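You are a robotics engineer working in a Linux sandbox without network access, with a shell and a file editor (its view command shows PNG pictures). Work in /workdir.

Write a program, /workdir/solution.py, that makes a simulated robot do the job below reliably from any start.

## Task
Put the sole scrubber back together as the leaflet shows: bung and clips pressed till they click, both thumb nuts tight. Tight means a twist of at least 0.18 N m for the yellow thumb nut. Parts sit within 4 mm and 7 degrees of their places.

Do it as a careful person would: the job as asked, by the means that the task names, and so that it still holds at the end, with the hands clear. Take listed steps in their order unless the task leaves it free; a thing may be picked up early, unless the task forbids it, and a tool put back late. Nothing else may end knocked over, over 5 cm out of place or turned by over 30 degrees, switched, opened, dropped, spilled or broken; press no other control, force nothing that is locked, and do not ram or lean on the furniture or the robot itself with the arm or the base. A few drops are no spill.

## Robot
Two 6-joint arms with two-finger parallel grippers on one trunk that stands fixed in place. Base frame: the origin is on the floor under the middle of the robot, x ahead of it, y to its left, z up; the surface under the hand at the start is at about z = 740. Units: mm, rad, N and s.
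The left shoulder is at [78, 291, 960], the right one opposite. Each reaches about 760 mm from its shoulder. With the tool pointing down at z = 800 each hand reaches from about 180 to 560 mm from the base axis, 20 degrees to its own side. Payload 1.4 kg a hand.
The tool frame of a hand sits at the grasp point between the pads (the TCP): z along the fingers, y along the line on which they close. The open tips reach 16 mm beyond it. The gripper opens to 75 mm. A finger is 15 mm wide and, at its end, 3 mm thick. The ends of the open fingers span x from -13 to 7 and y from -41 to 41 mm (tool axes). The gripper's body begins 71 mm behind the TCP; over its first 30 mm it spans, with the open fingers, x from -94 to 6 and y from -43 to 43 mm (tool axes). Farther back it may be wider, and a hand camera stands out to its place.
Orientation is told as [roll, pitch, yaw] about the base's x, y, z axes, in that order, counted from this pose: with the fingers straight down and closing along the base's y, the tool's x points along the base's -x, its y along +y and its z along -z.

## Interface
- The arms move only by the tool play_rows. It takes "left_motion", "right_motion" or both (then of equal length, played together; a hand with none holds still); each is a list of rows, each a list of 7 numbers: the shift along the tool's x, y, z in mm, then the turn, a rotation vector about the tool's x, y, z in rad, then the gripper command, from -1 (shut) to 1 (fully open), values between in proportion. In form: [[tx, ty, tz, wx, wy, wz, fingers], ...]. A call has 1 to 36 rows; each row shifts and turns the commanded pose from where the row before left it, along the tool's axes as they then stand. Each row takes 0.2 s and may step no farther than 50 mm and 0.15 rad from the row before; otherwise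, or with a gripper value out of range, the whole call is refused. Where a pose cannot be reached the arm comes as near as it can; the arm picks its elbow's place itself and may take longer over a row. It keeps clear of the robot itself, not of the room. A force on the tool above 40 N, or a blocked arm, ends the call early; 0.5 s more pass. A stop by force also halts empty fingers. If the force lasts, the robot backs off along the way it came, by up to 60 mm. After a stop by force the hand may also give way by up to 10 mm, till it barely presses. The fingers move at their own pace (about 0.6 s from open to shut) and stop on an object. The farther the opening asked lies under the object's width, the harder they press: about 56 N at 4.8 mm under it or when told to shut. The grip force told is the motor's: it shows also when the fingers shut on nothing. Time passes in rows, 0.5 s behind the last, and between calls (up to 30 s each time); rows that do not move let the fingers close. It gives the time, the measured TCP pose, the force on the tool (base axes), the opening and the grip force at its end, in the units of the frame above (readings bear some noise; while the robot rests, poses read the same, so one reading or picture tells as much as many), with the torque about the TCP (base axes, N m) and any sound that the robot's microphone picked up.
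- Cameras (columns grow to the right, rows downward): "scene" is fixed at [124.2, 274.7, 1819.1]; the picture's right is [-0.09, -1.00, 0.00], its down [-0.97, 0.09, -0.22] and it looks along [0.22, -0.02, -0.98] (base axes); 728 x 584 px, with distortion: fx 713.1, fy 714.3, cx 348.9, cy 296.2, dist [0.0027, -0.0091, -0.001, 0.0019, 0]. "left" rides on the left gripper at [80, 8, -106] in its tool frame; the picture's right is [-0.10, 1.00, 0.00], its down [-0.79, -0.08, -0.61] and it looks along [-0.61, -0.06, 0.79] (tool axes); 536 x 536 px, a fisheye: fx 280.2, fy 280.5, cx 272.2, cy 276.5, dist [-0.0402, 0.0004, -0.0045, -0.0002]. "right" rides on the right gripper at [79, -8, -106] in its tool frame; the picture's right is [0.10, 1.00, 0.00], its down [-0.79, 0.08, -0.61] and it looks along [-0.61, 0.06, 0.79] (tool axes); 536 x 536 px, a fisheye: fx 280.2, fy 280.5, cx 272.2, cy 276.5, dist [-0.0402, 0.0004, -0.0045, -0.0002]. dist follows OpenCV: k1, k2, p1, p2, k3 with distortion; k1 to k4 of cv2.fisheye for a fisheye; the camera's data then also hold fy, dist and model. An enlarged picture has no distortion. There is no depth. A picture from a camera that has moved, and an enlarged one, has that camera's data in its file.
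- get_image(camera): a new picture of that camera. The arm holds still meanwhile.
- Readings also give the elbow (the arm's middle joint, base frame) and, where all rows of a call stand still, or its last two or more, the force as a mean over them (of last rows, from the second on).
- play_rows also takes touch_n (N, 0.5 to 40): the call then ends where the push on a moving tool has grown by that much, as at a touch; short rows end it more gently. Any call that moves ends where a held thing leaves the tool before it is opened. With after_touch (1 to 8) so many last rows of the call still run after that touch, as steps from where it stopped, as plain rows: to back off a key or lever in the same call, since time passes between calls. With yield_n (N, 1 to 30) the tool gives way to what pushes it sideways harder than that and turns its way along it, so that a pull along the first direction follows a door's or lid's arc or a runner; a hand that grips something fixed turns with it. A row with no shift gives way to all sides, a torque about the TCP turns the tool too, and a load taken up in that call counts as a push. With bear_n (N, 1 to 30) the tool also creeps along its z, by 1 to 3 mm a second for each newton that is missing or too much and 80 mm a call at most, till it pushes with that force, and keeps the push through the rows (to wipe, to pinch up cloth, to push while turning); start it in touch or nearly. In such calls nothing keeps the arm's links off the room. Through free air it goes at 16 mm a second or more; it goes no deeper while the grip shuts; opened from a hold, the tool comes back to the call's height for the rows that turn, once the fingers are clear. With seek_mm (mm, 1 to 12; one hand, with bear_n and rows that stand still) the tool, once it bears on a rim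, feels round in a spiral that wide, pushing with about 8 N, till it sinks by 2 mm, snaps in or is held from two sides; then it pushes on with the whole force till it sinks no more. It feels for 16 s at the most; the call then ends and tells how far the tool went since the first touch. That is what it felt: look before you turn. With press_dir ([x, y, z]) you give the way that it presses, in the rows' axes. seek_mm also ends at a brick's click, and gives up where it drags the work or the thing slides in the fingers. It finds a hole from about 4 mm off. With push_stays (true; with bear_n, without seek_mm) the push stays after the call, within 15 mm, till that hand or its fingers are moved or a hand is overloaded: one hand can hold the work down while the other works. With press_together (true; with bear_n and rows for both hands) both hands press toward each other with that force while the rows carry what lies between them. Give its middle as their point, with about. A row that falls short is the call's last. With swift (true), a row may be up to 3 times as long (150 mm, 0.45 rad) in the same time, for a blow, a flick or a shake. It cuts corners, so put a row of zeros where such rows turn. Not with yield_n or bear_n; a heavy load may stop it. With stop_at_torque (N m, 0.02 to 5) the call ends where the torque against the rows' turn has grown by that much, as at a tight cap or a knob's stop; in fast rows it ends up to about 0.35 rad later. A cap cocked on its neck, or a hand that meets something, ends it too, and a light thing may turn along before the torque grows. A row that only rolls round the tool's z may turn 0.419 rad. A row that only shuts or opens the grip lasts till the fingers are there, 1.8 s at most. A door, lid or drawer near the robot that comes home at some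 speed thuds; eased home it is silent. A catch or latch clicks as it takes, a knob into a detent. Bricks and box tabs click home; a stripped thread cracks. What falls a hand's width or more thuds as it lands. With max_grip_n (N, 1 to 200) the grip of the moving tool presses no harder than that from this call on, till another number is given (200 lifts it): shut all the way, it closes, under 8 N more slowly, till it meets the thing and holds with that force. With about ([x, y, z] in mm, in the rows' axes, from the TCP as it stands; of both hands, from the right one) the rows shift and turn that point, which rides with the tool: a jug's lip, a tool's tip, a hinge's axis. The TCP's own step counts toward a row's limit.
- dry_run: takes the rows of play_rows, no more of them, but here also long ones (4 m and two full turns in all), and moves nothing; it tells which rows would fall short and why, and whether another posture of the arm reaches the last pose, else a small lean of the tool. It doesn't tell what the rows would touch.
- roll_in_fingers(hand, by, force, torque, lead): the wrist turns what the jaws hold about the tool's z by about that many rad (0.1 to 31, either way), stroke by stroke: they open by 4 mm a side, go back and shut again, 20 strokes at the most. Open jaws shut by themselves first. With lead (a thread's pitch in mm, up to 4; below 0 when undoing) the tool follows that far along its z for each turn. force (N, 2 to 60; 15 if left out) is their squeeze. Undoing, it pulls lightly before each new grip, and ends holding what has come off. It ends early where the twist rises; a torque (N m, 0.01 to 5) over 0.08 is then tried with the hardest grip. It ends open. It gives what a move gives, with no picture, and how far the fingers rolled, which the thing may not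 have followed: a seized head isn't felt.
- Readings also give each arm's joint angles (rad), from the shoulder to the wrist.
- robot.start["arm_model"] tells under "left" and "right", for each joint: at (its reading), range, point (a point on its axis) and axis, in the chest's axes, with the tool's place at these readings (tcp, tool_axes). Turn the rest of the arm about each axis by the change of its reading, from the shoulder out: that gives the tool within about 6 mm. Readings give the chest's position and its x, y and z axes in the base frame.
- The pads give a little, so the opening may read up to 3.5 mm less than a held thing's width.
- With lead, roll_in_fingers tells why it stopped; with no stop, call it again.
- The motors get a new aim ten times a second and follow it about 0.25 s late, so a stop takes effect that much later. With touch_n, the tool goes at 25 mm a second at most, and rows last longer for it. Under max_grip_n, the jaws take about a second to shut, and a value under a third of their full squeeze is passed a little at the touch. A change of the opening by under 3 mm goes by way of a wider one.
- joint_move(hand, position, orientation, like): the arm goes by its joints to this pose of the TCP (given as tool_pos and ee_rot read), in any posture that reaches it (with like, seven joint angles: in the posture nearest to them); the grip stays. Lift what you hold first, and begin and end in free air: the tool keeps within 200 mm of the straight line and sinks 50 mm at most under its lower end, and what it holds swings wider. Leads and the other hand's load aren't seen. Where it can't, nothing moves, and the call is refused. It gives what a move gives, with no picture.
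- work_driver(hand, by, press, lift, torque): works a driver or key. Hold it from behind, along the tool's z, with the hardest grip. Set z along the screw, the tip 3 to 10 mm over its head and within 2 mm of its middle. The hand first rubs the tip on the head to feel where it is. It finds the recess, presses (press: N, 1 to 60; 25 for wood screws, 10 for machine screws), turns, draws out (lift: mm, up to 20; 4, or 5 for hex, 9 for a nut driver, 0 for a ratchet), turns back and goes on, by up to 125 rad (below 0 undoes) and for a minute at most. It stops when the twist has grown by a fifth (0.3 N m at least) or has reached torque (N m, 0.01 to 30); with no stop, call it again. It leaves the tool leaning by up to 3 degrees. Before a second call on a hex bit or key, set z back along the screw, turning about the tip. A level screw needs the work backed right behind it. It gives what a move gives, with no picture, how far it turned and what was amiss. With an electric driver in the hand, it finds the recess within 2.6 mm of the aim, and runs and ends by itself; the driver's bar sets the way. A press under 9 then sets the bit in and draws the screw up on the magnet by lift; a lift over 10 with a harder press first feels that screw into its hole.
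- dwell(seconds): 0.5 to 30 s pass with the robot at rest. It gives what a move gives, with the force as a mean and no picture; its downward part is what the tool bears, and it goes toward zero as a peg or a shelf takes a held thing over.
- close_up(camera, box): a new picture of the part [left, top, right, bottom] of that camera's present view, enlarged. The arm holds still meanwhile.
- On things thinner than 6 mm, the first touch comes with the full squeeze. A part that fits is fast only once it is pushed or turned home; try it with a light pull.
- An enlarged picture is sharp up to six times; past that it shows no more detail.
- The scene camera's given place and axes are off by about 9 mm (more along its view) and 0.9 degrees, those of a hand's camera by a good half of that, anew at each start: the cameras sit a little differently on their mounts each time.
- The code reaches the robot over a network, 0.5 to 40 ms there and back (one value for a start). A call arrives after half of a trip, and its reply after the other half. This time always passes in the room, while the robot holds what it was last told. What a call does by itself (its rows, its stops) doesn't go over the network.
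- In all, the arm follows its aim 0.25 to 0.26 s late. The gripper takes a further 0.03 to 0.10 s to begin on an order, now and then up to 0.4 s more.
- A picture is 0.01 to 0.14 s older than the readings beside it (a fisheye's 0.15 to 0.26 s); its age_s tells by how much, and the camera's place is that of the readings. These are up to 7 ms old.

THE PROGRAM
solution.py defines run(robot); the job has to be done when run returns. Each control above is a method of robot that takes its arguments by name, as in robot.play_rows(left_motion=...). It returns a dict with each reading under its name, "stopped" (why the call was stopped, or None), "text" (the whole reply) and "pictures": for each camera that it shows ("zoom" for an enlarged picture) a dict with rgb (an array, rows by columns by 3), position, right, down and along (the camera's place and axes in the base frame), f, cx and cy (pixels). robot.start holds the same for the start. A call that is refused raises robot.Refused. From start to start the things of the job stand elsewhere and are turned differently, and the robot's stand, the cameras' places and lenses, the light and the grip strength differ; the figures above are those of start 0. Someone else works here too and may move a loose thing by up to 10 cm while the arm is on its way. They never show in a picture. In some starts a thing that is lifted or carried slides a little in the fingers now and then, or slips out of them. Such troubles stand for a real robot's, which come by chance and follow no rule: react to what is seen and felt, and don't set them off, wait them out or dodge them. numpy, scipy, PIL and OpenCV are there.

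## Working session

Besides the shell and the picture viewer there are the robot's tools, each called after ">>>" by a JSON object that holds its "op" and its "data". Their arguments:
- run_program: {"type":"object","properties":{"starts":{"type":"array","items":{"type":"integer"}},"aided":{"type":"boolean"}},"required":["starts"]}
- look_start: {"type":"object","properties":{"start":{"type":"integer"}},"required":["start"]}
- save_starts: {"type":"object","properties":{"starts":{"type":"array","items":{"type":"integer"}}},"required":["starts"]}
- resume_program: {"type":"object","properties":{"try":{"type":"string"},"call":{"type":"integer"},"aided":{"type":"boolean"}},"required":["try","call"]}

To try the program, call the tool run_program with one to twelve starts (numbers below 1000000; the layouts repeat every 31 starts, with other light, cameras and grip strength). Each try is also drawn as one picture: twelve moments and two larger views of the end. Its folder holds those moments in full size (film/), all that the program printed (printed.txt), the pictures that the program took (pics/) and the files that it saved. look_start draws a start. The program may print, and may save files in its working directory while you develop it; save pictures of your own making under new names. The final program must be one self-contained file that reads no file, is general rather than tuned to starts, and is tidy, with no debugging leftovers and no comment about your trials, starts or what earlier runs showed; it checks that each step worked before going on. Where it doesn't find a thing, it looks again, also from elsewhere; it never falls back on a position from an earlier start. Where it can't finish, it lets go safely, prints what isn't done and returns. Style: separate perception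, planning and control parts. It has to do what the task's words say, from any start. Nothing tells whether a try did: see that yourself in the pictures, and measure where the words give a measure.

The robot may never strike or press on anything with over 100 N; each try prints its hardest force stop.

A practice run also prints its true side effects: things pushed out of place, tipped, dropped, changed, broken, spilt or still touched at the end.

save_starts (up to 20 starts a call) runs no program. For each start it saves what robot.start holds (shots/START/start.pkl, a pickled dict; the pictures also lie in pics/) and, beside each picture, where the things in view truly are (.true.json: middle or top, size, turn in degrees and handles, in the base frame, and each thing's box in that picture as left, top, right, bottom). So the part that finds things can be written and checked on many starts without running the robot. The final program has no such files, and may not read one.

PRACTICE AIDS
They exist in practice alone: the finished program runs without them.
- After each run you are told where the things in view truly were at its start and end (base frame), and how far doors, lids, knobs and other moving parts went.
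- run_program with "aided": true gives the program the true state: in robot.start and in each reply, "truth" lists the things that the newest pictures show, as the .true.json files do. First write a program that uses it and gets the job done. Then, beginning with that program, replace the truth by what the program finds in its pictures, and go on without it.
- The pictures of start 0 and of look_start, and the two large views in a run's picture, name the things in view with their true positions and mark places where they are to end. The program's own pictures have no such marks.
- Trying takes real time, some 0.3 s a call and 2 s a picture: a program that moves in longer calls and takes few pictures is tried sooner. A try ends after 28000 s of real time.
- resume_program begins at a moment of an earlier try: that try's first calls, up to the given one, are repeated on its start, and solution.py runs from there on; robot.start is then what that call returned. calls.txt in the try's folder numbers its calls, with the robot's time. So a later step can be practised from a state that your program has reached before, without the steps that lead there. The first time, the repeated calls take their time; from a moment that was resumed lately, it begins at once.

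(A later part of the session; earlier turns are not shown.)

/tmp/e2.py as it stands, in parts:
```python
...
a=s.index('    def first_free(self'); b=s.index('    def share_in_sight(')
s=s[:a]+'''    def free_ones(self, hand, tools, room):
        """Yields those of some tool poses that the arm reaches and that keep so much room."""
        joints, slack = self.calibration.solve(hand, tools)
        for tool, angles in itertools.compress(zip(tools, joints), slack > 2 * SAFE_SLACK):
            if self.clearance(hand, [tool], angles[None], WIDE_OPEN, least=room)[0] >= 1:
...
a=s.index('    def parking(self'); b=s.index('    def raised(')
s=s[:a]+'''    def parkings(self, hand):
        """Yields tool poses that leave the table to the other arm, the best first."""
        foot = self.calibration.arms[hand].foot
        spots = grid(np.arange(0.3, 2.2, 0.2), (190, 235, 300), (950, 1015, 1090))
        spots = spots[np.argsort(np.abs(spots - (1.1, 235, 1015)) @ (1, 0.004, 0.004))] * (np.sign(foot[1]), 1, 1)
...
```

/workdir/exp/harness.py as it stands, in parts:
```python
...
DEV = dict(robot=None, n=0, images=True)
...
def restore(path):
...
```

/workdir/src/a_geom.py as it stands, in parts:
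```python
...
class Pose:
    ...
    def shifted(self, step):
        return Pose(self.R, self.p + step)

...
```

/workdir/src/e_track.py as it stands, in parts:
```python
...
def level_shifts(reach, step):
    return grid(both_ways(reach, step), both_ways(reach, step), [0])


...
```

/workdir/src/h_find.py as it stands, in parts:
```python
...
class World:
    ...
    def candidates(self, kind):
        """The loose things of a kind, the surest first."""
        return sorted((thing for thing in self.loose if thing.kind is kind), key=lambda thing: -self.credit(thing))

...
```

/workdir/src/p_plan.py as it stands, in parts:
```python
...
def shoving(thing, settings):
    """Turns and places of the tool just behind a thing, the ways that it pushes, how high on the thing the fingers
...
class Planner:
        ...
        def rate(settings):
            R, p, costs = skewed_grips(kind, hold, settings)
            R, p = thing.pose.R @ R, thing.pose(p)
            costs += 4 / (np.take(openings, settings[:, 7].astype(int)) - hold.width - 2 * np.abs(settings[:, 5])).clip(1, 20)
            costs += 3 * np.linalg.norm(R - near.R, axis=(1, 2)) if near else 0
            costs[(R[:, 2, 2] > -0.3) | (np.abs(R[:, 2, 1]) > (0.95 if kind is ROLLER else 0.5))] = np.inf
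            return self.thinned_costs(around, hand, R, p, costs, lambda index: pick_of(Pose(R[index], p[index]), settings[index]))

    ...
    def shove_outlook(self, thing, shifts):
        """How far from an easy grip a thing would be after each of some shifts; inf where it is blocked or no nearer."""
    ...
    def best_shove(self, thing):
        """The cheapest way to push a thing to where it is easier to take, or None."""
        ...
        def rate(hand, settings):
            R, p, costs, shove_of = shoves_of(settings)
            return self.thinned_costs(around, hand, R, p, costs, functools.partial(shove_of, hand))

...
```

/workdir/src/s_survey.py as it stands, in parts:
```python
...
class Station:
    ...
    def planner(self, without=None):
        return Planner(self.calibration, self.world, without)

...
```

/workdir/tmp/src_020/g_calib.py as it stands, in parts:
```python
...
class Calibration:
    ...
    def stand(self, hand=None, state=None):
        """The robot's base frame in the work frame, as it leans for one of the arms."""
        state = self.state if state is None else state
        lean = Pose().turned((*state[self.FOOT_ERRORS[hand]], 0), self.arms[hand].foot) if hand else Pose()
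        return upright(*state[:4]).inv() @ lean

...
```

```bash
cd /workdir && cat t104.py; echo ------; cat t100.py; echo -----; cat dev.py; echo ----; tail -60 runs/024_start242/notes.txt | cut -c1-220
```

```text
from dev import *
import resource,time
class R: calls=0
DEV['robot']=R()
def note(*a): print(*a)
job,rem=restore('runs/023_start201/ck/663_step.pkl')
t=time.time(); th,move,goal=job.choose(NUT); print(th.kind.name,move.hand,goal.p,time.time()-t,resource.getrusage(resource.RUSAGE_SELF).ru_maxrss/1e3)
job.world.loose.remove(th); job.world.loose.append(Thing(th.kind,goal,0.9))
th,move,goal=job.choose(NUT); print(th.kind.name,move.hand,goal and goal.p,time.time()-t)
------
from dev import *
import resource,time
class R: calls=0
DEV['robot']=R()
def note(*a): print(*a)
job,rem=restore('runs/023_start201/ck/663_step.pkl')
w=job.world; cal=job.calibration
th=w.candidates(NUT)[0]; p0=th.pose
if sys.argv[1]=='0': w.loose=[t for t in w.loose if t.kind is not BOTTLE]
for d in ((0,0,0),(0,0,-3.7),(-3,0,0),(-6,0,0),(-10,0,0)):
    th.pose=p0.shifted(cal.stand().R@vec(*d)*(1,1,0)); z=cal.state[2]; cal.state[2]+=d[2]
    P=job.planner(th)
    p=P.pick_askew(th,'right',NUT.holds[0]); s=P.best_shove(th)
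    print(sys.argv[1],d,p and round(p.cost,2),s and (round(s.cost,2),s.shift,s.hand),flush=True); cal.state[2]=z
-----
import sys,json,glob,pickle,os
sys.path.insert(0,'/workdir/src')
for f in sorted(glob.glob('/workdir/src/[a-x]_*.py')): exec(compile(open(f).read(),f,'exec'))
exec(compile(open('/workdir/src/z_main.py').read(),'/workdir/src/z_main.py','exec'))
np.set_printoptions(precision=2,suppress=True,linewidth=170)
def loadpic(f):
    d=json.load(open(f[:-4]+'.json')); d['rgb']=cv2.imread(f)[:,:,::-1]; return d
def loadview(f): return View(loadpic(f))
def loadstart(s): return pickle.load(open(f'/workdir/shots/{s}/start.pkl','rb'))
def truth(s):
    seen={}
    for f in glob.glob(f'/workdir/shots/{s%31}/pics/*.true.json'):
        for t in json.load(open(f))['things']: seen[(t['name'],tuple(t['centre']))]=t
    return list(seen.values())
def montage(ims,cols,out,size=None):
    if size: ims=[cv2.resize(i,None,fx=size/max(i.shape[:2]),fy=size/max(i.shape[:2]),interpolation=cv2.INTER_AREA) for i in ims]
    H=max(i.shape[0] for i in ims);W=max(i.shape[1] for i in ims)
    rows=(len(ims)+cols-1)//cols
    M=np.zeros((rows*H,cols*W,3),np.uint8)
    for k,im in enumerate(ims): M[k//cols*H:k//cols*H+im.shape[0],k%cols*W:k%cols*W+im.shape[1]]=im
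    cv2.imwrite(out,M[:,:,::-1])
exec(compile(open('/workdir/exp/harness.py').read(),'/workdir/exp/harness.py','exec'))
class Replay:
    """Serves a try's recorded replies in order."""
    class Refused(Exception): pass
    def __init__(s,run,calls=0):
        D=pickle.load(open(f'/workdir/runs/{run}/log.pkl','rb')); s.start=D['start']; s.log={c:(n,kw,r) for c,n,kw,r in D['log']}; s.calls=calls; DEV['robot']=s
    def reply(s,c):
        r=s.log[c][2]; return {**r,'pictures':{k:{**p,'rgb':cv2.imdecode(p['rgb'],1)} for k,p in r['pictures'].items()}}
    def __getattr__(s,name):
        def call(**kw):
            s.calls+=1; assert s.log[s.calls][0]==name,(s.calls,name,s.log[s.calls][0]); return s.reply(s.calls)
        return call
class Dropper(Job): pass
----
[ 536 1308s]   rest thumb nut share 0.92 amount 139 [-0.6  -0.33 -0.3 ] [-0.09 -2.2  -1.94]
[ 536 1328s] PLAN thumb nut [ 10.95 150.99 -65.89] cost inf None None
[ 536 1328s] search thumb nut [ 20. 118. -68.] 15
[ 536 1329s] route right 2 0.68 [0.63 0.95]
[ 539 1346s]   base right share 0.94 amount 292 True [ 0.07 -0.58 -0.01] [ 0.47 -3.15 -0.61] chi 3.2
[ 539 1346s] thumb nut [ 12. 152.] yaw 0 lean 0 s 0.92;
[ 539 1346s] search thumb nut [240. 178. -68.] 18
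[ 539 1347s] route right 1 1.0 [0.95 0.95]
[ 542 1353s]   base right share 0.98 amount 101 True [ 0.28  0.21 -0.04] [-0.1   0.45  0.13] chi 0.4
[ 542 1353s] thumb nut [ 12. 152.] yaw 0 lean 0 s 0.92;
[ 542 1353s] route right 1 1.0 [0.95 0.95]
[ 545 1360s] overview 0.93 118 [-0.02  0.   -0.01 -3.14 -0.23 -7.16]
[ 545 1360s] search thumb nut [ 180. -182.  -68.] 7
[ 545 1361s] route right 1 1.0 [0.95 0.95]
[ 548 1367s]   base right share 0.95 amount 79 True [ 0.01 -0.03 -0.03] [-2.9   1.96 -1.79] chi 2.1
[ 548 1367s] thumb nut [ 12. 152.] yaw 0 lean 0 s 0.92;
[ 548 1367s] search thumb nut [-280.   38.  -59.] 18
[ 548 1367s] route right 1 1.0 [0.95 0.95]
[ 550 1372s] route left 1 1.0 [0.95 0.95]
[ 553 1377s]   base left share 0.97 amount 92 True [-0.07  0.11 -0.24] [ 3.15 -0.73 -0.96] chi 1.4
[ 553 1378s] thumb nut [ 12. 152.] yaw 0 lean 0 s 0.92;
[ 553 1378s] search thumb nut [ -40. -182.  -68.] 1
[ 553 1378s] route left 1 1.0 [0.95 0.95]
[ 556 1385s]   base left share 0.99 amount 143 True [-0.11  0.31  0.08] [1.77 0.32 0.22] chi 1.6
[ 556 1385s] thumb nut [ 12. 152.] yaw 0 lean 0 s 0.92;
[ 556 1385s] search thumb nut [380.  -2. -68.] 9
[ 556 1385s] route left 1 1.0 [0.95 0.95]
[ 558 1390s] route right 1 1.0 [0.95 0.95]
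[ 561 1396s]   base right share 0.94 amount 130 True [ 0.15 -0.15 -0.27] [ 0.69  1.2  -1.77] chi 0.7
[ 561 1397s] thumb nut [ 12. 152.] yaw 0 lean 0 s 0.92; [92. 82.] yaw 0 lean 0 s 0.75;
[ 561 1397s] search thumb nut [-100.   98.  -68.] 2
[ 561 1397s] route right 1 1.0 [0.95 0.95]
[ 563 1401s] route left 1 1.0 [0.95 0.95]
[ 566 1407s]   base left share 0.99 amount 346 True [0.65 0.39 0.11] [ 1.18  0.91 -0.26] chi 3.7
[ 566 1407s] thumb nut [ 11. 153.] yaw 0 lean 0 s 0.92; [92. 82.] yaw 0 lean 0 s 0.75;
[ 566 1407s] search thumb nut [420. 178. -68.] 4
[ 566 1408s] route left 1 1.0 [0.95 0.95]
[ 568 1412s] route right 1 1.0 [0.95 0.95]
[ 571 1420s]   base right share 0.00 amount 0 False [0. 0. 0.] [0. 0. 0.] 
[ 571 1420s] thumb nut [ 11. 153.] yaw 0 lean 0 s 0.92; [92. 82.] yaw 0 lean 0 s 0.75;
[ 571 1420s] search thumb nut [160. 198. -68.] 1
[ 571 1421s] route right 1 1.0 [0.95 0.95]
[ 574 1425s]   base right share 0.92 amount 114 True [-0.85 -0.38 -0.07] [0.09 0.03 0.61] chi 4.1
[ 574 1425s] thumb nut [ 11. 153.] yaw 0 lean 0 s 0.92; [92. 82.] yaw 0 lean 0 s 0.75;
[ 574 1425s] search thumb nut [-520.   78.  -68.] 8
[ 574 1425s] route right 1 1.0 [0.95 0.95]
[ 576 1431s] route left 1 1.0 [0.95 0.95]
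[ 579 1436s]   base left share 0.00 amount 0 False [0. 0. 0.] [0. 0. 0.] 
[ 579 1436s] thumb nut [ 11. 153.] yaw 0 lean 0 s 0.92; [92. 82.] yaw 0 lean 0 s 0.75;
[ 579 1436s] search thumb nut [-520.  -62.  -68.] 5
[ 579 1437s] route left 1 1.0 [0.95 0.95]
[ 582 1441s]   base left share 0.00 amount 0 False [0. 0. 0.] [0. 0. 0.] 
[ 582 1441s] thumb nut [ 11. 153.] yaw 0 lean 0 s 0.92; [92. 82.] yaw 0 lean 0 s 0.75;
[ 582 1441s] search thumb nut [-320. -222.  -68.] 17
[ 582 1441s] route left 1 1.0 [0.95 0.95]
[ 585 1445s]   base left share 0.96 amount 141 True [-0.44 -0.1   0.04] [ 0.8  -2.6   0.17] chi 0.8
[ 585 1445s] thumb nut [ 11. 153.] yaw 0 lean 0 s 0.92; [92. 82.] yaw 0 lean 0 s 0.75;
[ 585 1468s] PLAN thumb nut [ 11.06 153.06 -63.95] cost inf None None
[ 585 1468s] route left 1 1.0 [0.95 0.95]
[ 587 1485s] end
```

```bash
cd /workdir && grep -n "PLAN thumb\|shoved\|at part\|study" runs/024_start242/notes.txt | tail -30 | cut -c1-200; ls runs/024_start242/ck | tail -5; grep -n "PLAN thumb\|shoved" runs/023_start211/notes.txt | cut -c1-200; cat > t107.py <<'E'
from dev import *
import resource,time
class R: calls=0
DEV['robot']=R()
def note(*a): print(*a)
job,rem=restore('runs/024_start242/ck/491_step.pkl')
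w=job.world; cal=job.calibration
th=w.candidates(NUT)[0]; p0=th.pose
print(th.middle, [ (t.kind.name,t.middle) for t in w.loose], [cal.stand()(a.foot) for a in cal.arms.values()])
for xy in ((1,158),(6,155),(11,152),(21,152),(31,152)):
    th.pose=p0.shifted((*(np.array(xy)-p0(NUT.middle)[:2]),0))
    P=job.planner(th); t=time.time()
    ends=level_shifts(160,8); o=P.shove_outlook(th,ends)
    print(xy,'finite',np.isfinite(o).sum(),'best',o.min(),ends[o.argmin()], 'bearings',np.unique(np.degrees(np.arctan2(*ends[np.isfinite(o)][:,1::-1].T)).round(-1)))
    s=P.best_shove(th)
    print('   ',s and (round(s.cost,2),s.shift,s.hand,s.opening),round(time.time()-t),flush=True)
E
python3 t107.py
```

```text
63:[  88  249s] study sieve 0.84 [0.04 2.   0.  ]
65:[  93  255s] at part [0.12 0.84 0.92] 0.28
80:[ 122  299s] study roller brush 0.91 [3.08 0.   0.  ]
82:[ 127  304s] at part [0.66 0.45 0.62] 0.1
98:[ 154  350s] study axle clip 0.93 [ 0.   -0.93  0.  ]
100:[ 161  360s] at part [-0.2   0.59  0.73] 0.2
116:[ 192  415s] study axle clip 0.9 [0.93 0.93 0.  ]
118:[ 203  429s] at part [0.53 0.66 0.52] 0.2
135:[ 234  479s] study side brush 0.9 [-2.33 -2.33  0.  ]
137:[ 241  487s] at part [ 0.01 -0.54 -0.13] 0.14
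153:[ 272  547s] study side brush 0.91 [ 4.65 -3.49  0.  ]
155:[ 279  554s] at part [-0.85 -0.99 -0.87] 0.15
167:[ 307  600s] PLAN thumb nut [  66.13 -156.13  -63.95] cost 0.2 ('left', 30, 50.0) [-85.    50.25  66.  ]
168:[ 307  626s] PLAN thumb nut [  1.87 159.19 -63.95] cost 12.0 ('right', 'shove', np.int64(75)) None
172:[ 312  653s] study thumb nut 0.94 [-4.67  0.    0.  ]
174:[ 321  663s] at part [-0.35  0.82  0.49] 0.15
249:[ 491 1062s] PLAN thumb nut [  1.87 159.19 -63.95] cost 10.4 ('left', 'shove', np.int64(75)) None
252:[ 494 1083s] study thumb nut 0.89 [-0.93  0.93  0.  ]
256:[ 504 1095s] at part [-0.91  0.11  0.03] 0.25
257:[ 506 1098s] shoved by [21.85 -2.67  0.  ] to [ 14.37 158.77 -63.95]
258:[ 506 1126s] PLAN thumb nut [ 14.37 158.77 -63.95] cost 9.7 ('right', 'shove', np.int64(75)) None
262:[ 511 1161s] study thumb nut 0.92 [-5.6 -2.8 -0. ]
264:[ 512 1196s] PLAN thumb nut [  5.94 155.41 -65.26] cost 11.0 ('left', 'shove', np.int64(75)) None
268:[ 517 1231s] study thumb nut 0.81 [0.   0.   1.31]
270:[ 528 1242s] at part [ 0.82 -1.53  1.72] 0.1
271:[ 530 1246s] shoved by [19.98 -0.92  0.  ] to [ 20.42 155.9  -63.81]
272:[ 530 1271s] PLAN thumb nut [ 20.42 155.9  -63.81] cost 9.5 ('right', 'shove', np.int64(75)) None
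276:[ 535 1306s] study thumb nut 0.91 [-9.33 -2.8  -0.14]
278:[ 536 1328s] PLAN thumb nut [ 10.95 150.99 -65.89] cost inf None None
334:[ 585 1468s] PLAN thumb nut [ 11.06 153.06 -63.95] cost inf None None
491_step.pkl
495_shot_rest.pkl
512_shot_rest.pkl
518_shot_rest.pkl
536_shot_rest.pkl
172:[ 331  934s] PLAN thumb nut [  66.13 -157.06  -63.95] cost 0.2 ('left', 30, 50.0) [-85.    50.25  66.  ]
173:[ 331 1031s] PLAN thumb nut [  0.94 158.26 -63.95] cost 11.0 ('left', 'shove', np.int64(75)) None
248:[ 489 1581s] PLAN thumb nut [  0.94 158.26 -63.95] cost 11.0 ('left', 'shove', np.int64(75)) None
255:[ 506 1639s] shoved by [20.71 -1.56  0.  ] to [ 21.44 157.26 -65.05]
256:[ 506 1686s] PLAN thumb nut [ 21.44 157.26 -65.05] cost 9.7 ('right', 'shove', np.int64(75)) None
262:[ 512 1774s] PLAN thumb nut [  6.5  159.41 -62.22] cost 10.1 ('right', 'shove', np.int64(75)) None
268:[ 528 1834s] shoved by [52.49 14.34  0.  ] to [ 58.93 173.96 -61.43]
269:[ 528 1872s] PLAN thumb nut [ 58.93 173.96 -61.43] cost 5.6 ('right', 'askew', 66) [ 110.   -132.    -71.95]
273:[ 531 1942s] PLAN thumb nut [ -3.15 162.51 -63.95] cost inf None None
328:[ 578 2129s] PLAN thumb nut [  4.   159.19 -63.95] cost 12.2 ('right', 'shove', np.int64(75)) None
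334:[ 592 2176s] shoved by [32.29 10.02  0.  ] to [ 34.66 168.02 -65.09]
335:[ 592 2197s] PLAN thumb nut [ 34.66 168.02 -65.09] cost 8.8 ('right', 'shove', np.int64(75)) None
340:[ 596 2241s] PLAN thumb nut [  4.29 158.11 -65.29] cost 10.8 ('left', 'shove', np.int64(75)) None
348:[ 619 2298s] shoved by [21.22 -0.94  0.  ] to [ 27.24 156.43 -65.7 ]
349:[ 619 2322s] PLAN thumb nut [ 27.24 156.43 -65.7 ] cost 10.0 ('right', 'shove', np.int64(45)) None
355:[ 625 2406s] PLAN thumb nut [ 20.9  152.53 -64.3 ] cost 10.4 ('right', 'shove', np.int64(75)) None
360:[ 639 2463s] shoved by [24.42 -7.05  0.  ] to [ 46.18 145.07 -63.98]
361:[ 639 2497s] PLAN thumb nut [ 46.18 145.07 -63.98] cost 9.0 ('right', 'shove', np.int64(75)) None
366:[ 643 2578s] PLAN thumb nut [ 35.67 148.44 -63.94] cost 10.5 ('right', 'shove', np.int64(45)) None
371:[ 661 2631s] shoved by [29.79 -0.12  0.  ] to [ 64.4  148.07 -64.03]
372:[ 661 2678s] PLAN thumb nut [ 64.4  148.07 -64.03] cost 8.1 ('right', 'shove', np.int64(75)) None
377:[ 665 2761s] PLAN thumb nut [ 51.36 148.04 -64.34] cost 8.3 ('right', 'shove', np.int64(75)) None
382:[ 679 2827s] shoved by [30.7  3.6  0. ] to [ 81.36 151.8  -64.36]
383:[ 679 2864s] PLAN thumb nut [ 81.36 151.8  -64.36] cost 6.1 ('right', 'askew', 37.0) [ 110.   -132.    -71.95]
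388:[ 683 2964s] PLAN thumb nut [ 60.01 149.46 -63.37] cost 8.2 ('right', 'shove', np.int64(75)) None
393:[ 701 3039s] shoved by [34.1  1.1  0. ] to [ 94.33 150.76 -64.47]
394:[ 701 3068s] PLAN thumb nut [ 94.33 150.76 -64.47] cost 5.7 ('right', 'askew', 50) [ 110.   -132.    -71.95]
[  1.87 159.19 -63.95] [('thumb nut', array([  1.87, 159.19, -63.95])), ('soap bottle', array([204.07, -24.1 , -29.5 ]))] [array([-259.57, -455.11,  108.48]), array([ 340.43, -454.39,  108.48])]
(1, 158) finite 344 best 2.197890323657209 [160.   0.   0.] bearings [-70. -60. -50. -40. -30. -20. -10.   0.  10.  20.  30.  40.  50.  60.  70.]
    (np.float64(8.57), array([47.11,  9.66,  0.  ]), 'right', np.int64(75)) 21
(6, 155) finite 331 best 2.198730138824434 [160.   0.   0.] bearings [-70. -60. -50. -40. -30. -20. -10.   0.  10.  20.  30.  40.  50.  60.  70.]
    (np.float64(9.17), array([18.9 ,  0.23,  0.  ]), 'left', np.int64(75)) 16
(11, 152) finite 335 best 2.1995822495065145 [160.   0.   0.] bearings [-70. -60. -50. -40. -30. -20. -10.  -0.  10.  20.  30.  40.  50.  60.  70.]
    None 16
(21, 152) finite 323 best 1.7690532401443981 [152.   0.   0.] bearings [-70. -60. -50. -40. -30. -20. -10.   0.  10.  20.  30.  40.  50.  60.]
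    (np.float64(8.74), array([26.57, -0.01,  0.  ]), 'right', np.int64(45)) 17
(31, 152) finite 326 best 1.770977000403286 [152.   0.   0.] bearings [-70. -60. -50. -40. -30. -20. -10.   0.  10.  20.  30.  40.  50.  60.]
    (np.float64(7.2), array([28.18, -3.77,  0.  ]), 'right', np.int64(75)) 18
```

View /workdir/runs/024_start242/film.png

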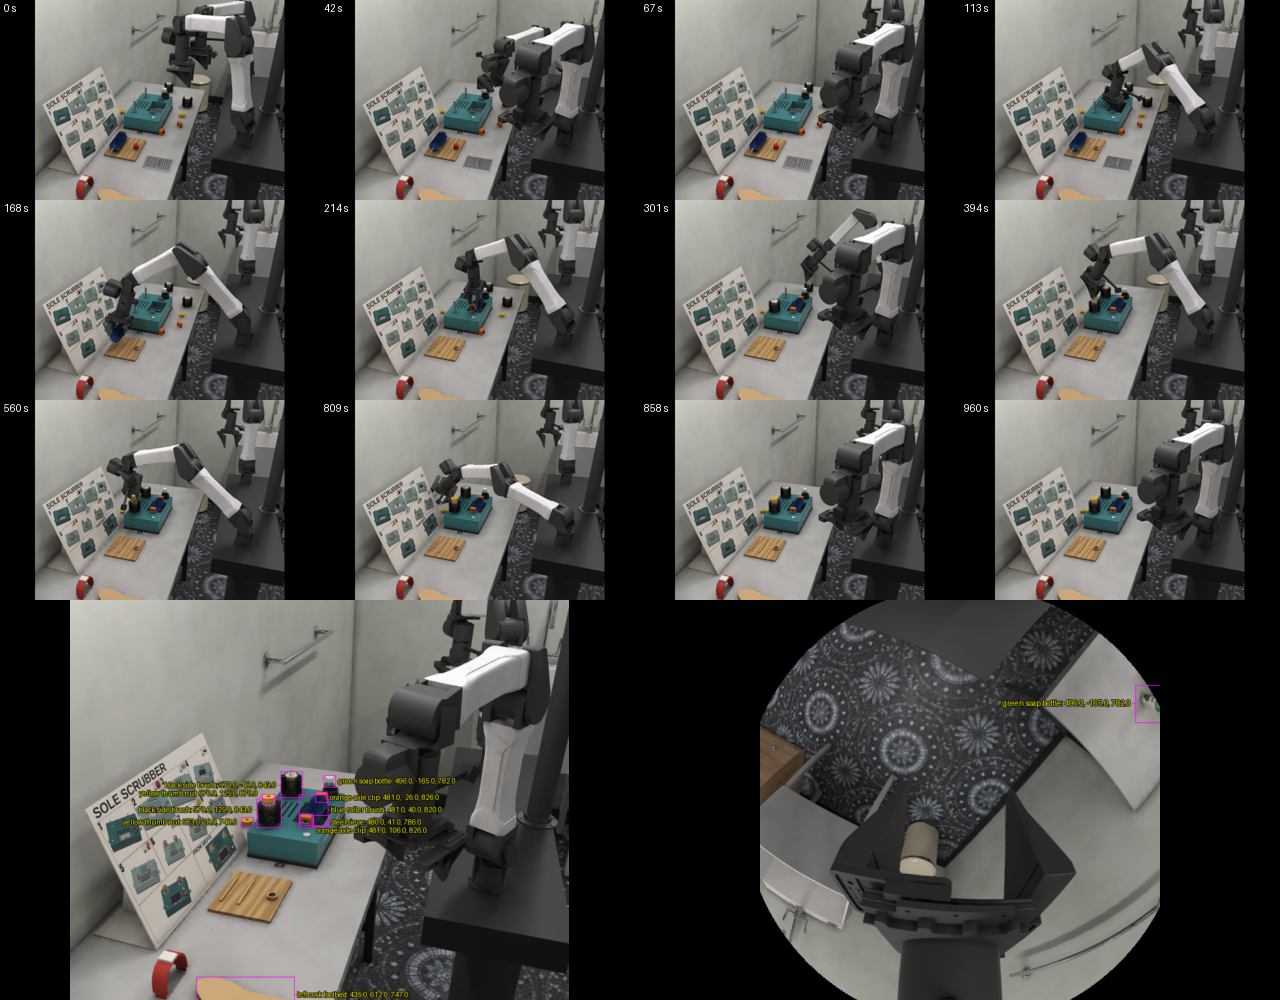

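```bash
cd /workdir && cat > t108.py <<'E'
from dev import *
import resource,time
class R: calls=0
DEV['robot']=R()
def note(*a): print(*a)
job,rem=restore('runs/024_start242/ck/491_step.pkl')
w=job.world; cal=job.calibration
th=w.candidates(NUT)[0]; p0=th.pose
old=evolved; orig=np.random.default_rng
xy=eval(sys.argv[1])
th.pose=p0.shifted((*(np.array(xy)-p0(NUT.middle)[:2]),0))
for seed in range(6):
    np.random.default_rng=lambda s: orig(seed)
    def evolved(rate,b,n=1):
        r=old(rate,b,n)
        if r: 
            s=r[0][0]; R_,p,ways,h,tr=shoving(th,s[None]); print('      ',rate.args[0],round(r[0][1],2),s,'h',h,'trusted',tr)
        return r
    P=job.planner(th); t=time.time()
    s=P.best_shove(th)
    print(xy,seed,s and (round(s.cost,2),s.shift,s.hand,s.opening),round(time.time()-t),flush=True)
E
(python3 t108.py "(11,152)" > tmp/a.txt &  python3 t108.py "(1,158)" > tmp/b.txt; wait); cat tmp/a.txt tmp/b.txt; grep -n "SCRUBBER_BODY\|^FINGER\|LEAFLET\|^TABLE" src/*.py | head -20
```

```text
(11, 152) 0 None 16
(11, 152) 1 (np.float64(8.63), array([33.  ,  9.19,  0.  ]), 'right', np.int64(75)) 15
(11, 152) 2 (np.float64(9.26), array([37.36,  3.85,  0.  ]), 'right', np.int64(75)) 16
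(11, 152) 3 (np.float64(10.35), array([27.99, -0.97,  0.  ]), 'left', np.int64(45)) 17
(11, 152) 4 (np.float64(8.69), array([35.01, 12.42,  0.  ]), 'right', np.int64(75)) 14
(11, 152) 5 (np.float64(8.65), array([41.47, 12.49,  0.  ]), 'right', np.int64(75)) 15
(1, 158) 0 (np.float64(8.57), array([47.11,  9.66,  0.  ]), 'right', np.int64(75)) 15
(1, 158) 1 (np.float64(8.73), array([44.75,  8.77,  0.  ]), 'right', np.int64(75)) 15
(1, 158) 2 (np.float64(8.55), array([20.21, -2.31,  0.  ]), 'left', np.int64(75)) 14
(1, 158) 3 (np.float64(8.77), array([23.6 , -2.13,  0.  ]), 'left', np.int64(75)) 16
(1, 158) 4 (np.float64(8.58), array([52.74, 13.64,  0.  ]), 'right', np.int64(75)) 14
(1, 158) 5 (np.float64(8.47), array([19.44, -3.02,  0.  ]), 'left', np.int64(75)) 14
src/f_models.py:28:TABLE = -72.0
src/f_models.py:29:TABLE_HEIGHT = 740.0
src/f_models.py:40:FINGER = ((16, -6, 0, 2.5), (0, -20, 0.6, 4.8), (-13, -32, 1, 7.7), (-32, -55, 4, 15), (-45, -80, 5.4, 20.7))
src/f_models.py:85:SCRUBBER_BODY = [
src/f_models.py:102:LEAFLET_BODY = Solid([(x, y, z) for x in (-214, 214) for y, z in ((-2, 0), (106, 290), (147, 290), (147, 0))])
src/f_models.py:105:TABLE_TOP = (-520, 432), (-222, 280)
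src/h_find.py:234:        self.leaflet = [([LEAFLET_BODY], upright(x, 100, TABLE)) for x in (-150, -350)]
src/h_find.py:240:        leaflet, score = find_leaflet([shot.behind([(SCRUBBER_BODY, Pose())]) for shot in shots])
src/h_find.py:243:            self.leaflet = [([LEAFLET_BODY], leaflet)]
src/h_find.py:284:        return [(SCRUBBER_BODY, Pose()), *self.leaflet, *self.assembled()]
src/t_handle.py:117:        show_part("held", zoom, kind, fit, expected, [(SCRUBBER_BODY + [drum(7.4, (-53, -52), centre=(0, WELL_Y))], Pose())])  #DEV
```

```bash
cd /workdir && cat src/f_models.py
```

```text
# =============================================================================
# What the things look like
#
# The work frame lies in the middle of the scrubber's top face, with x toward the soap ring and y toward the studs.
# A part's frame lies in the middle of its underside, the roller's in the middle of its axle.
# =============================================================================


@dataclass(frozen=True)
class Colour:
    """A hue in degrees with its width and usual chroma.

    Without a hue it is darkness below the brightness `strength`, with chroma counting `width` times as brightness.
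    """
    hue: float
    width: float
    strength: float


RED, ORANGE, YELLOW = Colour(3, 10, 0.75), Colour(21, 7, 0.85), Colour(45, 7, 0.85)
GREEN, TEAL, BLUE = Colour(155, 12, 0.3), Colour(186, 18, 0.38), Colour(223, 14, 0.25)
WOOD = Colour(33, 7, 0.5)
DARK, BLACK, DULL = Colour(None, 0, 0.75), Colour(None, 1.5, 0.75), Colour(None, 0, 1.6)
ANY = math.nan

TABLE = -72.0
TABLE_HEIGHT = 740.0
BOARD_TOP, BOARD_SIZE = TABLE + 9, 144.0
WELL_Y = -39.0
STUDS = ((-85.0, 50.25), (85.0, 50.25))
STUD_TOP = 72.0
THREAD_LENGTH = 7.0
RING = (113.05, -51.55)
BUTTON = (-113.05, -54.65)
WIDE_OPEN = 75.0

# A finger from tip to root: tool z, x of its back edge, and its inner and outer face's distance from the pad.
FINGER = ((16, -6, 0, 2.5), (0, -20, 0.6, 4.8), (-13, -32, 1, 7.7), (-32, -55, 4, 15), (-45, -80, 5.4, 20.7))
ROLL_AXIS = vec(-44, 0, 0)
PAD = vec(0, 0, 9)


@functools.lru_cache(maxsize=None)
def finger_solids(opening):
    return [Solid([(x, side * (opening / 2 + y), z) for z, back, *faces in pair for x in (7, back) for y in faces], 1, 1)
            for side in (-1, 1) for pair in zip(FINGER, FINGER[1:])]


@functools.lru_cache(maxsize=None)
def palm_solids(opening):
    carriers = [block((-98, 9), (side * (opening / 2 - 1), side * (opening / 2 + 29)), (-58, -45)) for side in (-1, 1)]
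    return carriers + [block((-96, 8), (-45, 45), (-86, -57)), drum(29, (-200, -86), centre=ROLL_AXIS[:2])]


def gripper_solids(opening):
    return finger_solids(round(opening)) + palm_solids(round(opening))


LEFT_CAMERA = [block(*[(-12, 12)] * 3).placed(Pose(turn((0, -0.66, 0)), (88, 8, -118))), block((-15, 80), (-7, 13), (-128, -112))]
ROLL_MOTOR = block((-141, -70), (-30, 30), (-205, -135))
TRUNK = [block((-75, 152), (-428, 428), (800, 852))] + [drum(48, (852, 1010), centre=(60, y)) for y in (-300, 300)]


def housing(*shades):
    return [block((-137.6, -56), (-87.8, 87.8), (-60, -0.55), *shades),
            block((56, 137.6), (-87.8, 87.8), (-60, -0.55), *shades),
            block((-56, 56), (-87.8, -77.75), (-60, -0.55), *shades),
            block((-56, 56), (0.4, 87.8), (-60, -0.55), *shades)]


SCRUBBER = Shape(TEAL, [
    *housing(1, 0.55),
    block((-138.6, 138.6), (-88.8, 88.8), (TABLE, -60), 0, 0),
    block((-56, 56), (-77.75, 0.4), (-60, -26)),
    *(block((-39.7, 39.7), (y - 2.05, y + 2.05), (0, 1.7), 0, 0) for y in 17.05 + 16 * np.arange(4)),
    drum(8.7, (0, 4.1), 0, 0, centre=BUTTON),
    drum(21.2, (0, 20.2), 0, 0, centre=RING),
    drum(17.2, (19.2, 20.5), centre=RING),
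    *(drum(13.1, (0, 4), 0, ANY, centre=stud) for stud in STUDS),
    *(drum(6, (0, 76), centre=stud) for stud in STUDS),
    *(block((side * 58, side * 82), (-51, -25), (0, 22)) for side in (-1, 1))])

SCRUBBER_BODY = [
    *housing(),
    block((-139, 139), (-89, 89), (TABLE, -52)),
    block((-160, 160), (-13, 13), (TABLE, TABLE + 7)),
    block((-40, 40), (15, 67), (0, 2)),
    drum(12, (0, 7), centre=BUTTON),
    drum(21.2, (0, 20.2), centre=RING),
    *(drum(13.1, (0, 4), centre=stud) for stud in STUDS),
    *(drum(4.75, (0, STUD_TOP), centre=stud) for stud in STUDS),
    *(block((side * x[0], side * x[1]), (WELL_Y - y, WELL_Y + y), z) for side in (-1, 1)
      for x, y, z in (((50, 56), 39, (-52, -35)), ((60, 72), 10, (0, 18)), ((76, 79), 11.5, (0, 15))))]

# The leaflet's frame lies under the middle of its lower edge. Each drawing: middle, half size and darkness.
SHEET = Pose(turn((math.radians(69), 0, 0)), (0, 3, 8))
DRAWINGS = ((-152, 221, 40, 26, 1), (-51, 216, 49, 27, 0.6), (50, 216, 46, 27, 0.6), (151, 214, 36, 24, 0.7),
            (-151, 127, 36, 24, 0.6), (-50, 124, 32, 21, 0.6), (50, 124, 32, 21, 0.6), (151, 126, 36, 23, 0.6),
            (-100, 47, 43, 28, 1), (102, 45, 53, 33, 1), (-80, 278, 118, 9, 0.6))
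LEAFLET_BODY = Solid([(x, y, z) for x in (-214, 214) for y, z in ((-2, 0), (106, 290), (147, 290), (147, 0))])

# The scrubber is screwed to its table, which stands against a wall with a rail.
TABLE_TOP = (-520, 432), (-222, 280)
WALL = [block((-1500, 1500), (280, 500), (TABLE, 1200)), block((-1500, 1500), (195, 280), (260, 340))]

ON_SIDE = turn((0, math.pi / 2, 0))
ON_BACK = turn((math.pi / 2, 0, 0))
ON_HEAD = turn((math.pi, 0, 0))
ROUND = [turn_z(angle) for angle in np.arange(24) * math.pi / 12]
TWO_WAYS = [np.eye(3), turn_z(math.pi)]


@dataclass(eq=False)
class Hold:
    """A way to grip a part: the tool's yaw on it, its width there, and the face that the pads can take.

    The face is a span across and a span of height. The fingertips go down to `tips`; without that, the hold is only
    good for fetching the part.
    """
    yaw: float
    width: float
    across: tuple
    height: tuple
    tips: float = None
    cost: float = 0.0


@dataclass(eq=False)
class Kind:
    """A sort of thing: its looks and body, the turns that leave it alike, the ways it can rest, and its seats.

    It first meets the scrubber at `entry` above a seat, finds its opening if it is off by less than `play` along x
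    and y, and may be pressed on with growing `forces` once it is lower than `inside`.
    """
    name: str
    shape: Shape
    body: list
    alike: list
    rests: list
    holds: tuple = ()
    seats: tuple = ()
    entry: float = 0.0
    inside: float = 0.0
    play: tuple = (1.0, 1.0)
    forces: tuple = (10,)
    clicks: bool = False

    def __post_init__(self):
        self.corners = np.vstack([solid.corners for solid in self.body])
        self.skin = np.vstack([solid.skin(6) for solid in self.body])
        self.middle = (self.corners.min(axis=0) + self.corners.max(axis=0)) / 2
        self.telling = vec(1, 1, 0) if self.alike is ROUND else vec(0, 1, 1) if len(self.alike) > 2 else np.ones(3)

    def resting(self, R, x, y, level):
        """Its pose when turned by R, with its middle over x, y and its lowest point on a level."""
        middle = R @ self.middle
        return Pose(R, (x - middle[0], y - middle[1], level - (self.corners @ R[2]).min()))

    def tumbled(self, pose):
        """By how many quarter turns a pose is off standing."""
        return round(2 * pose.lean / math.pi) if len(self.rests) > 1 else 0

    def gap(self, pose, other):
        """Distance and angle between two near poses, leaving out any spin that doesn't show."""
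        angles = rotvec_of(pose.R.T @ other.R) * self.telling
        return np.linalg.norm(pose(self.middle) - other(self.middle)), np.linalg.norm(angles)


def bung():
    solids = [drum(11, (6.8, 20.8), 1, 0.6), drum(11, (20.8, 22), 1, 0.7, top_radius=9.7), drum(6.5, (0, 6.8), 0.6, 0.6)]
    return Kind("drain bung", Shape(RED, solids, True), solids, ROUND, [np.eye(3), ON_SIDE, ON_HEAD],
                holds=(Hold(0, 22, (0, 0), (8, 21), 11),), seats=(upright(0, WELL_Y, -59),), entry=7, inside=12, play=(1, 1), forces=(26, 32), clicks=True)


def sieve():
    solids = [block((-55, 55), (-38, 38), (0, 2)), block((-3, 3), (-15, 15), (2, 16))]
    dots = grid([-5, -4, -3, -2, -1, 1, 2, 3, 4, 5], range(-3, 4), [0]) * 9.17 + (0, 0, 2)
    return Kind("sieve", Dots(DULL, solids, dots, 2.3), solids, TWO_WAYS, [np.eye(3)],
                holds=(Hold(math.pi / 2, 6, (-11, 11), (3, 15), 5),), seats=(upright(0, WELL_Y, -35),), entry=35, inside=29, play=(2.5, 2.5))


def roller():
    bristles = Solid(np.vstack([shaft(23.6, (-46, 46)).corners, shaft(21, (-50, 50)).corners]), 1, 1, fuzz=1.0)
    solids = [bristles, shaft(14, (-51, 51), 1, 1), shaft(4, (-74, -51), 0, 0), shaft(4, (51, 74), 0, 0)]
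    alike = [flip @ turn((angle, 0, 0)) for flip in TWO_WAYS for angle in np.arange(24) * math.pi / 12]
    return Kind("roller brush", Shape(BLUE, solids, True), [shaft(23, (-50.5, 50.5)), shaft(4, (-74.5, 74.5))], alike, [np.eye(3)],
                holds=(Hold(0, 47, (-40, 40), (0, 0), -8), Hold(0, 8, (54, 70), (0, 0), cost=0.5)), seats=(upright(0, WELL_Y, 8),), entry=14, inside=8, play=(1.5, 1.8))


def clip():
    bridge = (-8.6, 8.6), (-14, 14), (18.4, 27.1)
    legs = [block((-8.5, 8.5), (side * 10.15, side * 13.9), (0, 19.6), 0.7, 0.8) for side in (-1, 1)]
    return Kind("axle clip", Shape(ORANGE, [rounded(*bridge, 1.25, 1, 0.8), *legs], True), [block(*bridge), *legs], TWO_WAYS,
                [np.eye(3), ON_SIDE, ON_BACK, ON_HEAD],
                holds=(Hold(0, 28, (-4, 4), (3, 25), 11), Hold(math.pi / 2, 17, (-7, 7), (19, 26), 17.5, 0.3)),
                seats=(upright(-66, WELL_Y, 0), upright(66, WELL_Y, 0)), entry=18, inside=11, play=(3, 0.9), forces=(12, 24, 32), clicks=True)


def brush():
    bristles = Solid(np.vstack([drum(27.8, (7, 48)).corners, drum(25, (3, 52)).corners]), 1, 1, fuzz=1.0)
    solids = [drum(16, (50, 55), 0, 0.5), drum(5.25, (54.5, 55.05), 0.6, 0.6), bristles]
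    return Kind("side brush", Shape(BLACK, solids, edge_colour=DULL), [drum(28, (3, 52)), drum(16, (0, 55))], ROUND,
                [np.eye(3), ON_SIDE],
                holds=(Hold(0, 55, (0, 0), (12, 45), 28), Hold(0, 55, (0, 0), (12, 45), 14, 0.1)), seats=tuple(upright(*stud, 4) for stud in STUDS),
                entry=68, inside=61, play=(1.2, 1.2))


def nut():
    solids = [drum(15, (5, 16), 1, 0.6), drum(4.3, (-0.05, 16.05), 0.25, 0.25), drum(9, (0, 5), 0.6, 0.6)]
    return Kind("thumb nut", Shape(YELLOW, solids, True), solids, ROUND, [np.eye(3), ON_SIDE, ON_HEAD],
                holds=(Hold(0, 30, (0, 0), (6, 15), 4.5),), seats=tuple(upright(*stud, 66) for stud in STUDS), entry=6, inside=3.5, play=(0.8, 0.8))


def bottle():
    solids = [drum(17, (0, 3.6), 0.7, 0.7), drum(17.1, (3.6, 57.2), 0.3, 0.3), drum(17, (57.2, 59), 1, 1),
              drum(17, (59, 70.2), 1, 1, top_radius=11.3), drum(11.3, (70.2, 85), 0.3, 0.3)]
    return Kind("soap bottle", Labelled(GREEN, solids, (3.6, 57.2)), [drum(17, (0, 62)), drum(11.3, (62, 85))], ROUND,
                [np.eye(3), ON_SIDE], holds=(Hold(0, 34, (0, 0), (15, 56), 38), Hold(0, 22.5, (0, 0), (71, 84), 70, 0.3)), seats=(upright(*RING, 0),),
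                entry=20, inside=14, play=(1, 1))


STEPS = BUNG, SIEVE, ROLLER, CLIP, BRUSH, NUT, BOTTLE = bung(), sieve(), roller(), clip(), brush(), nut(), bottle()
```

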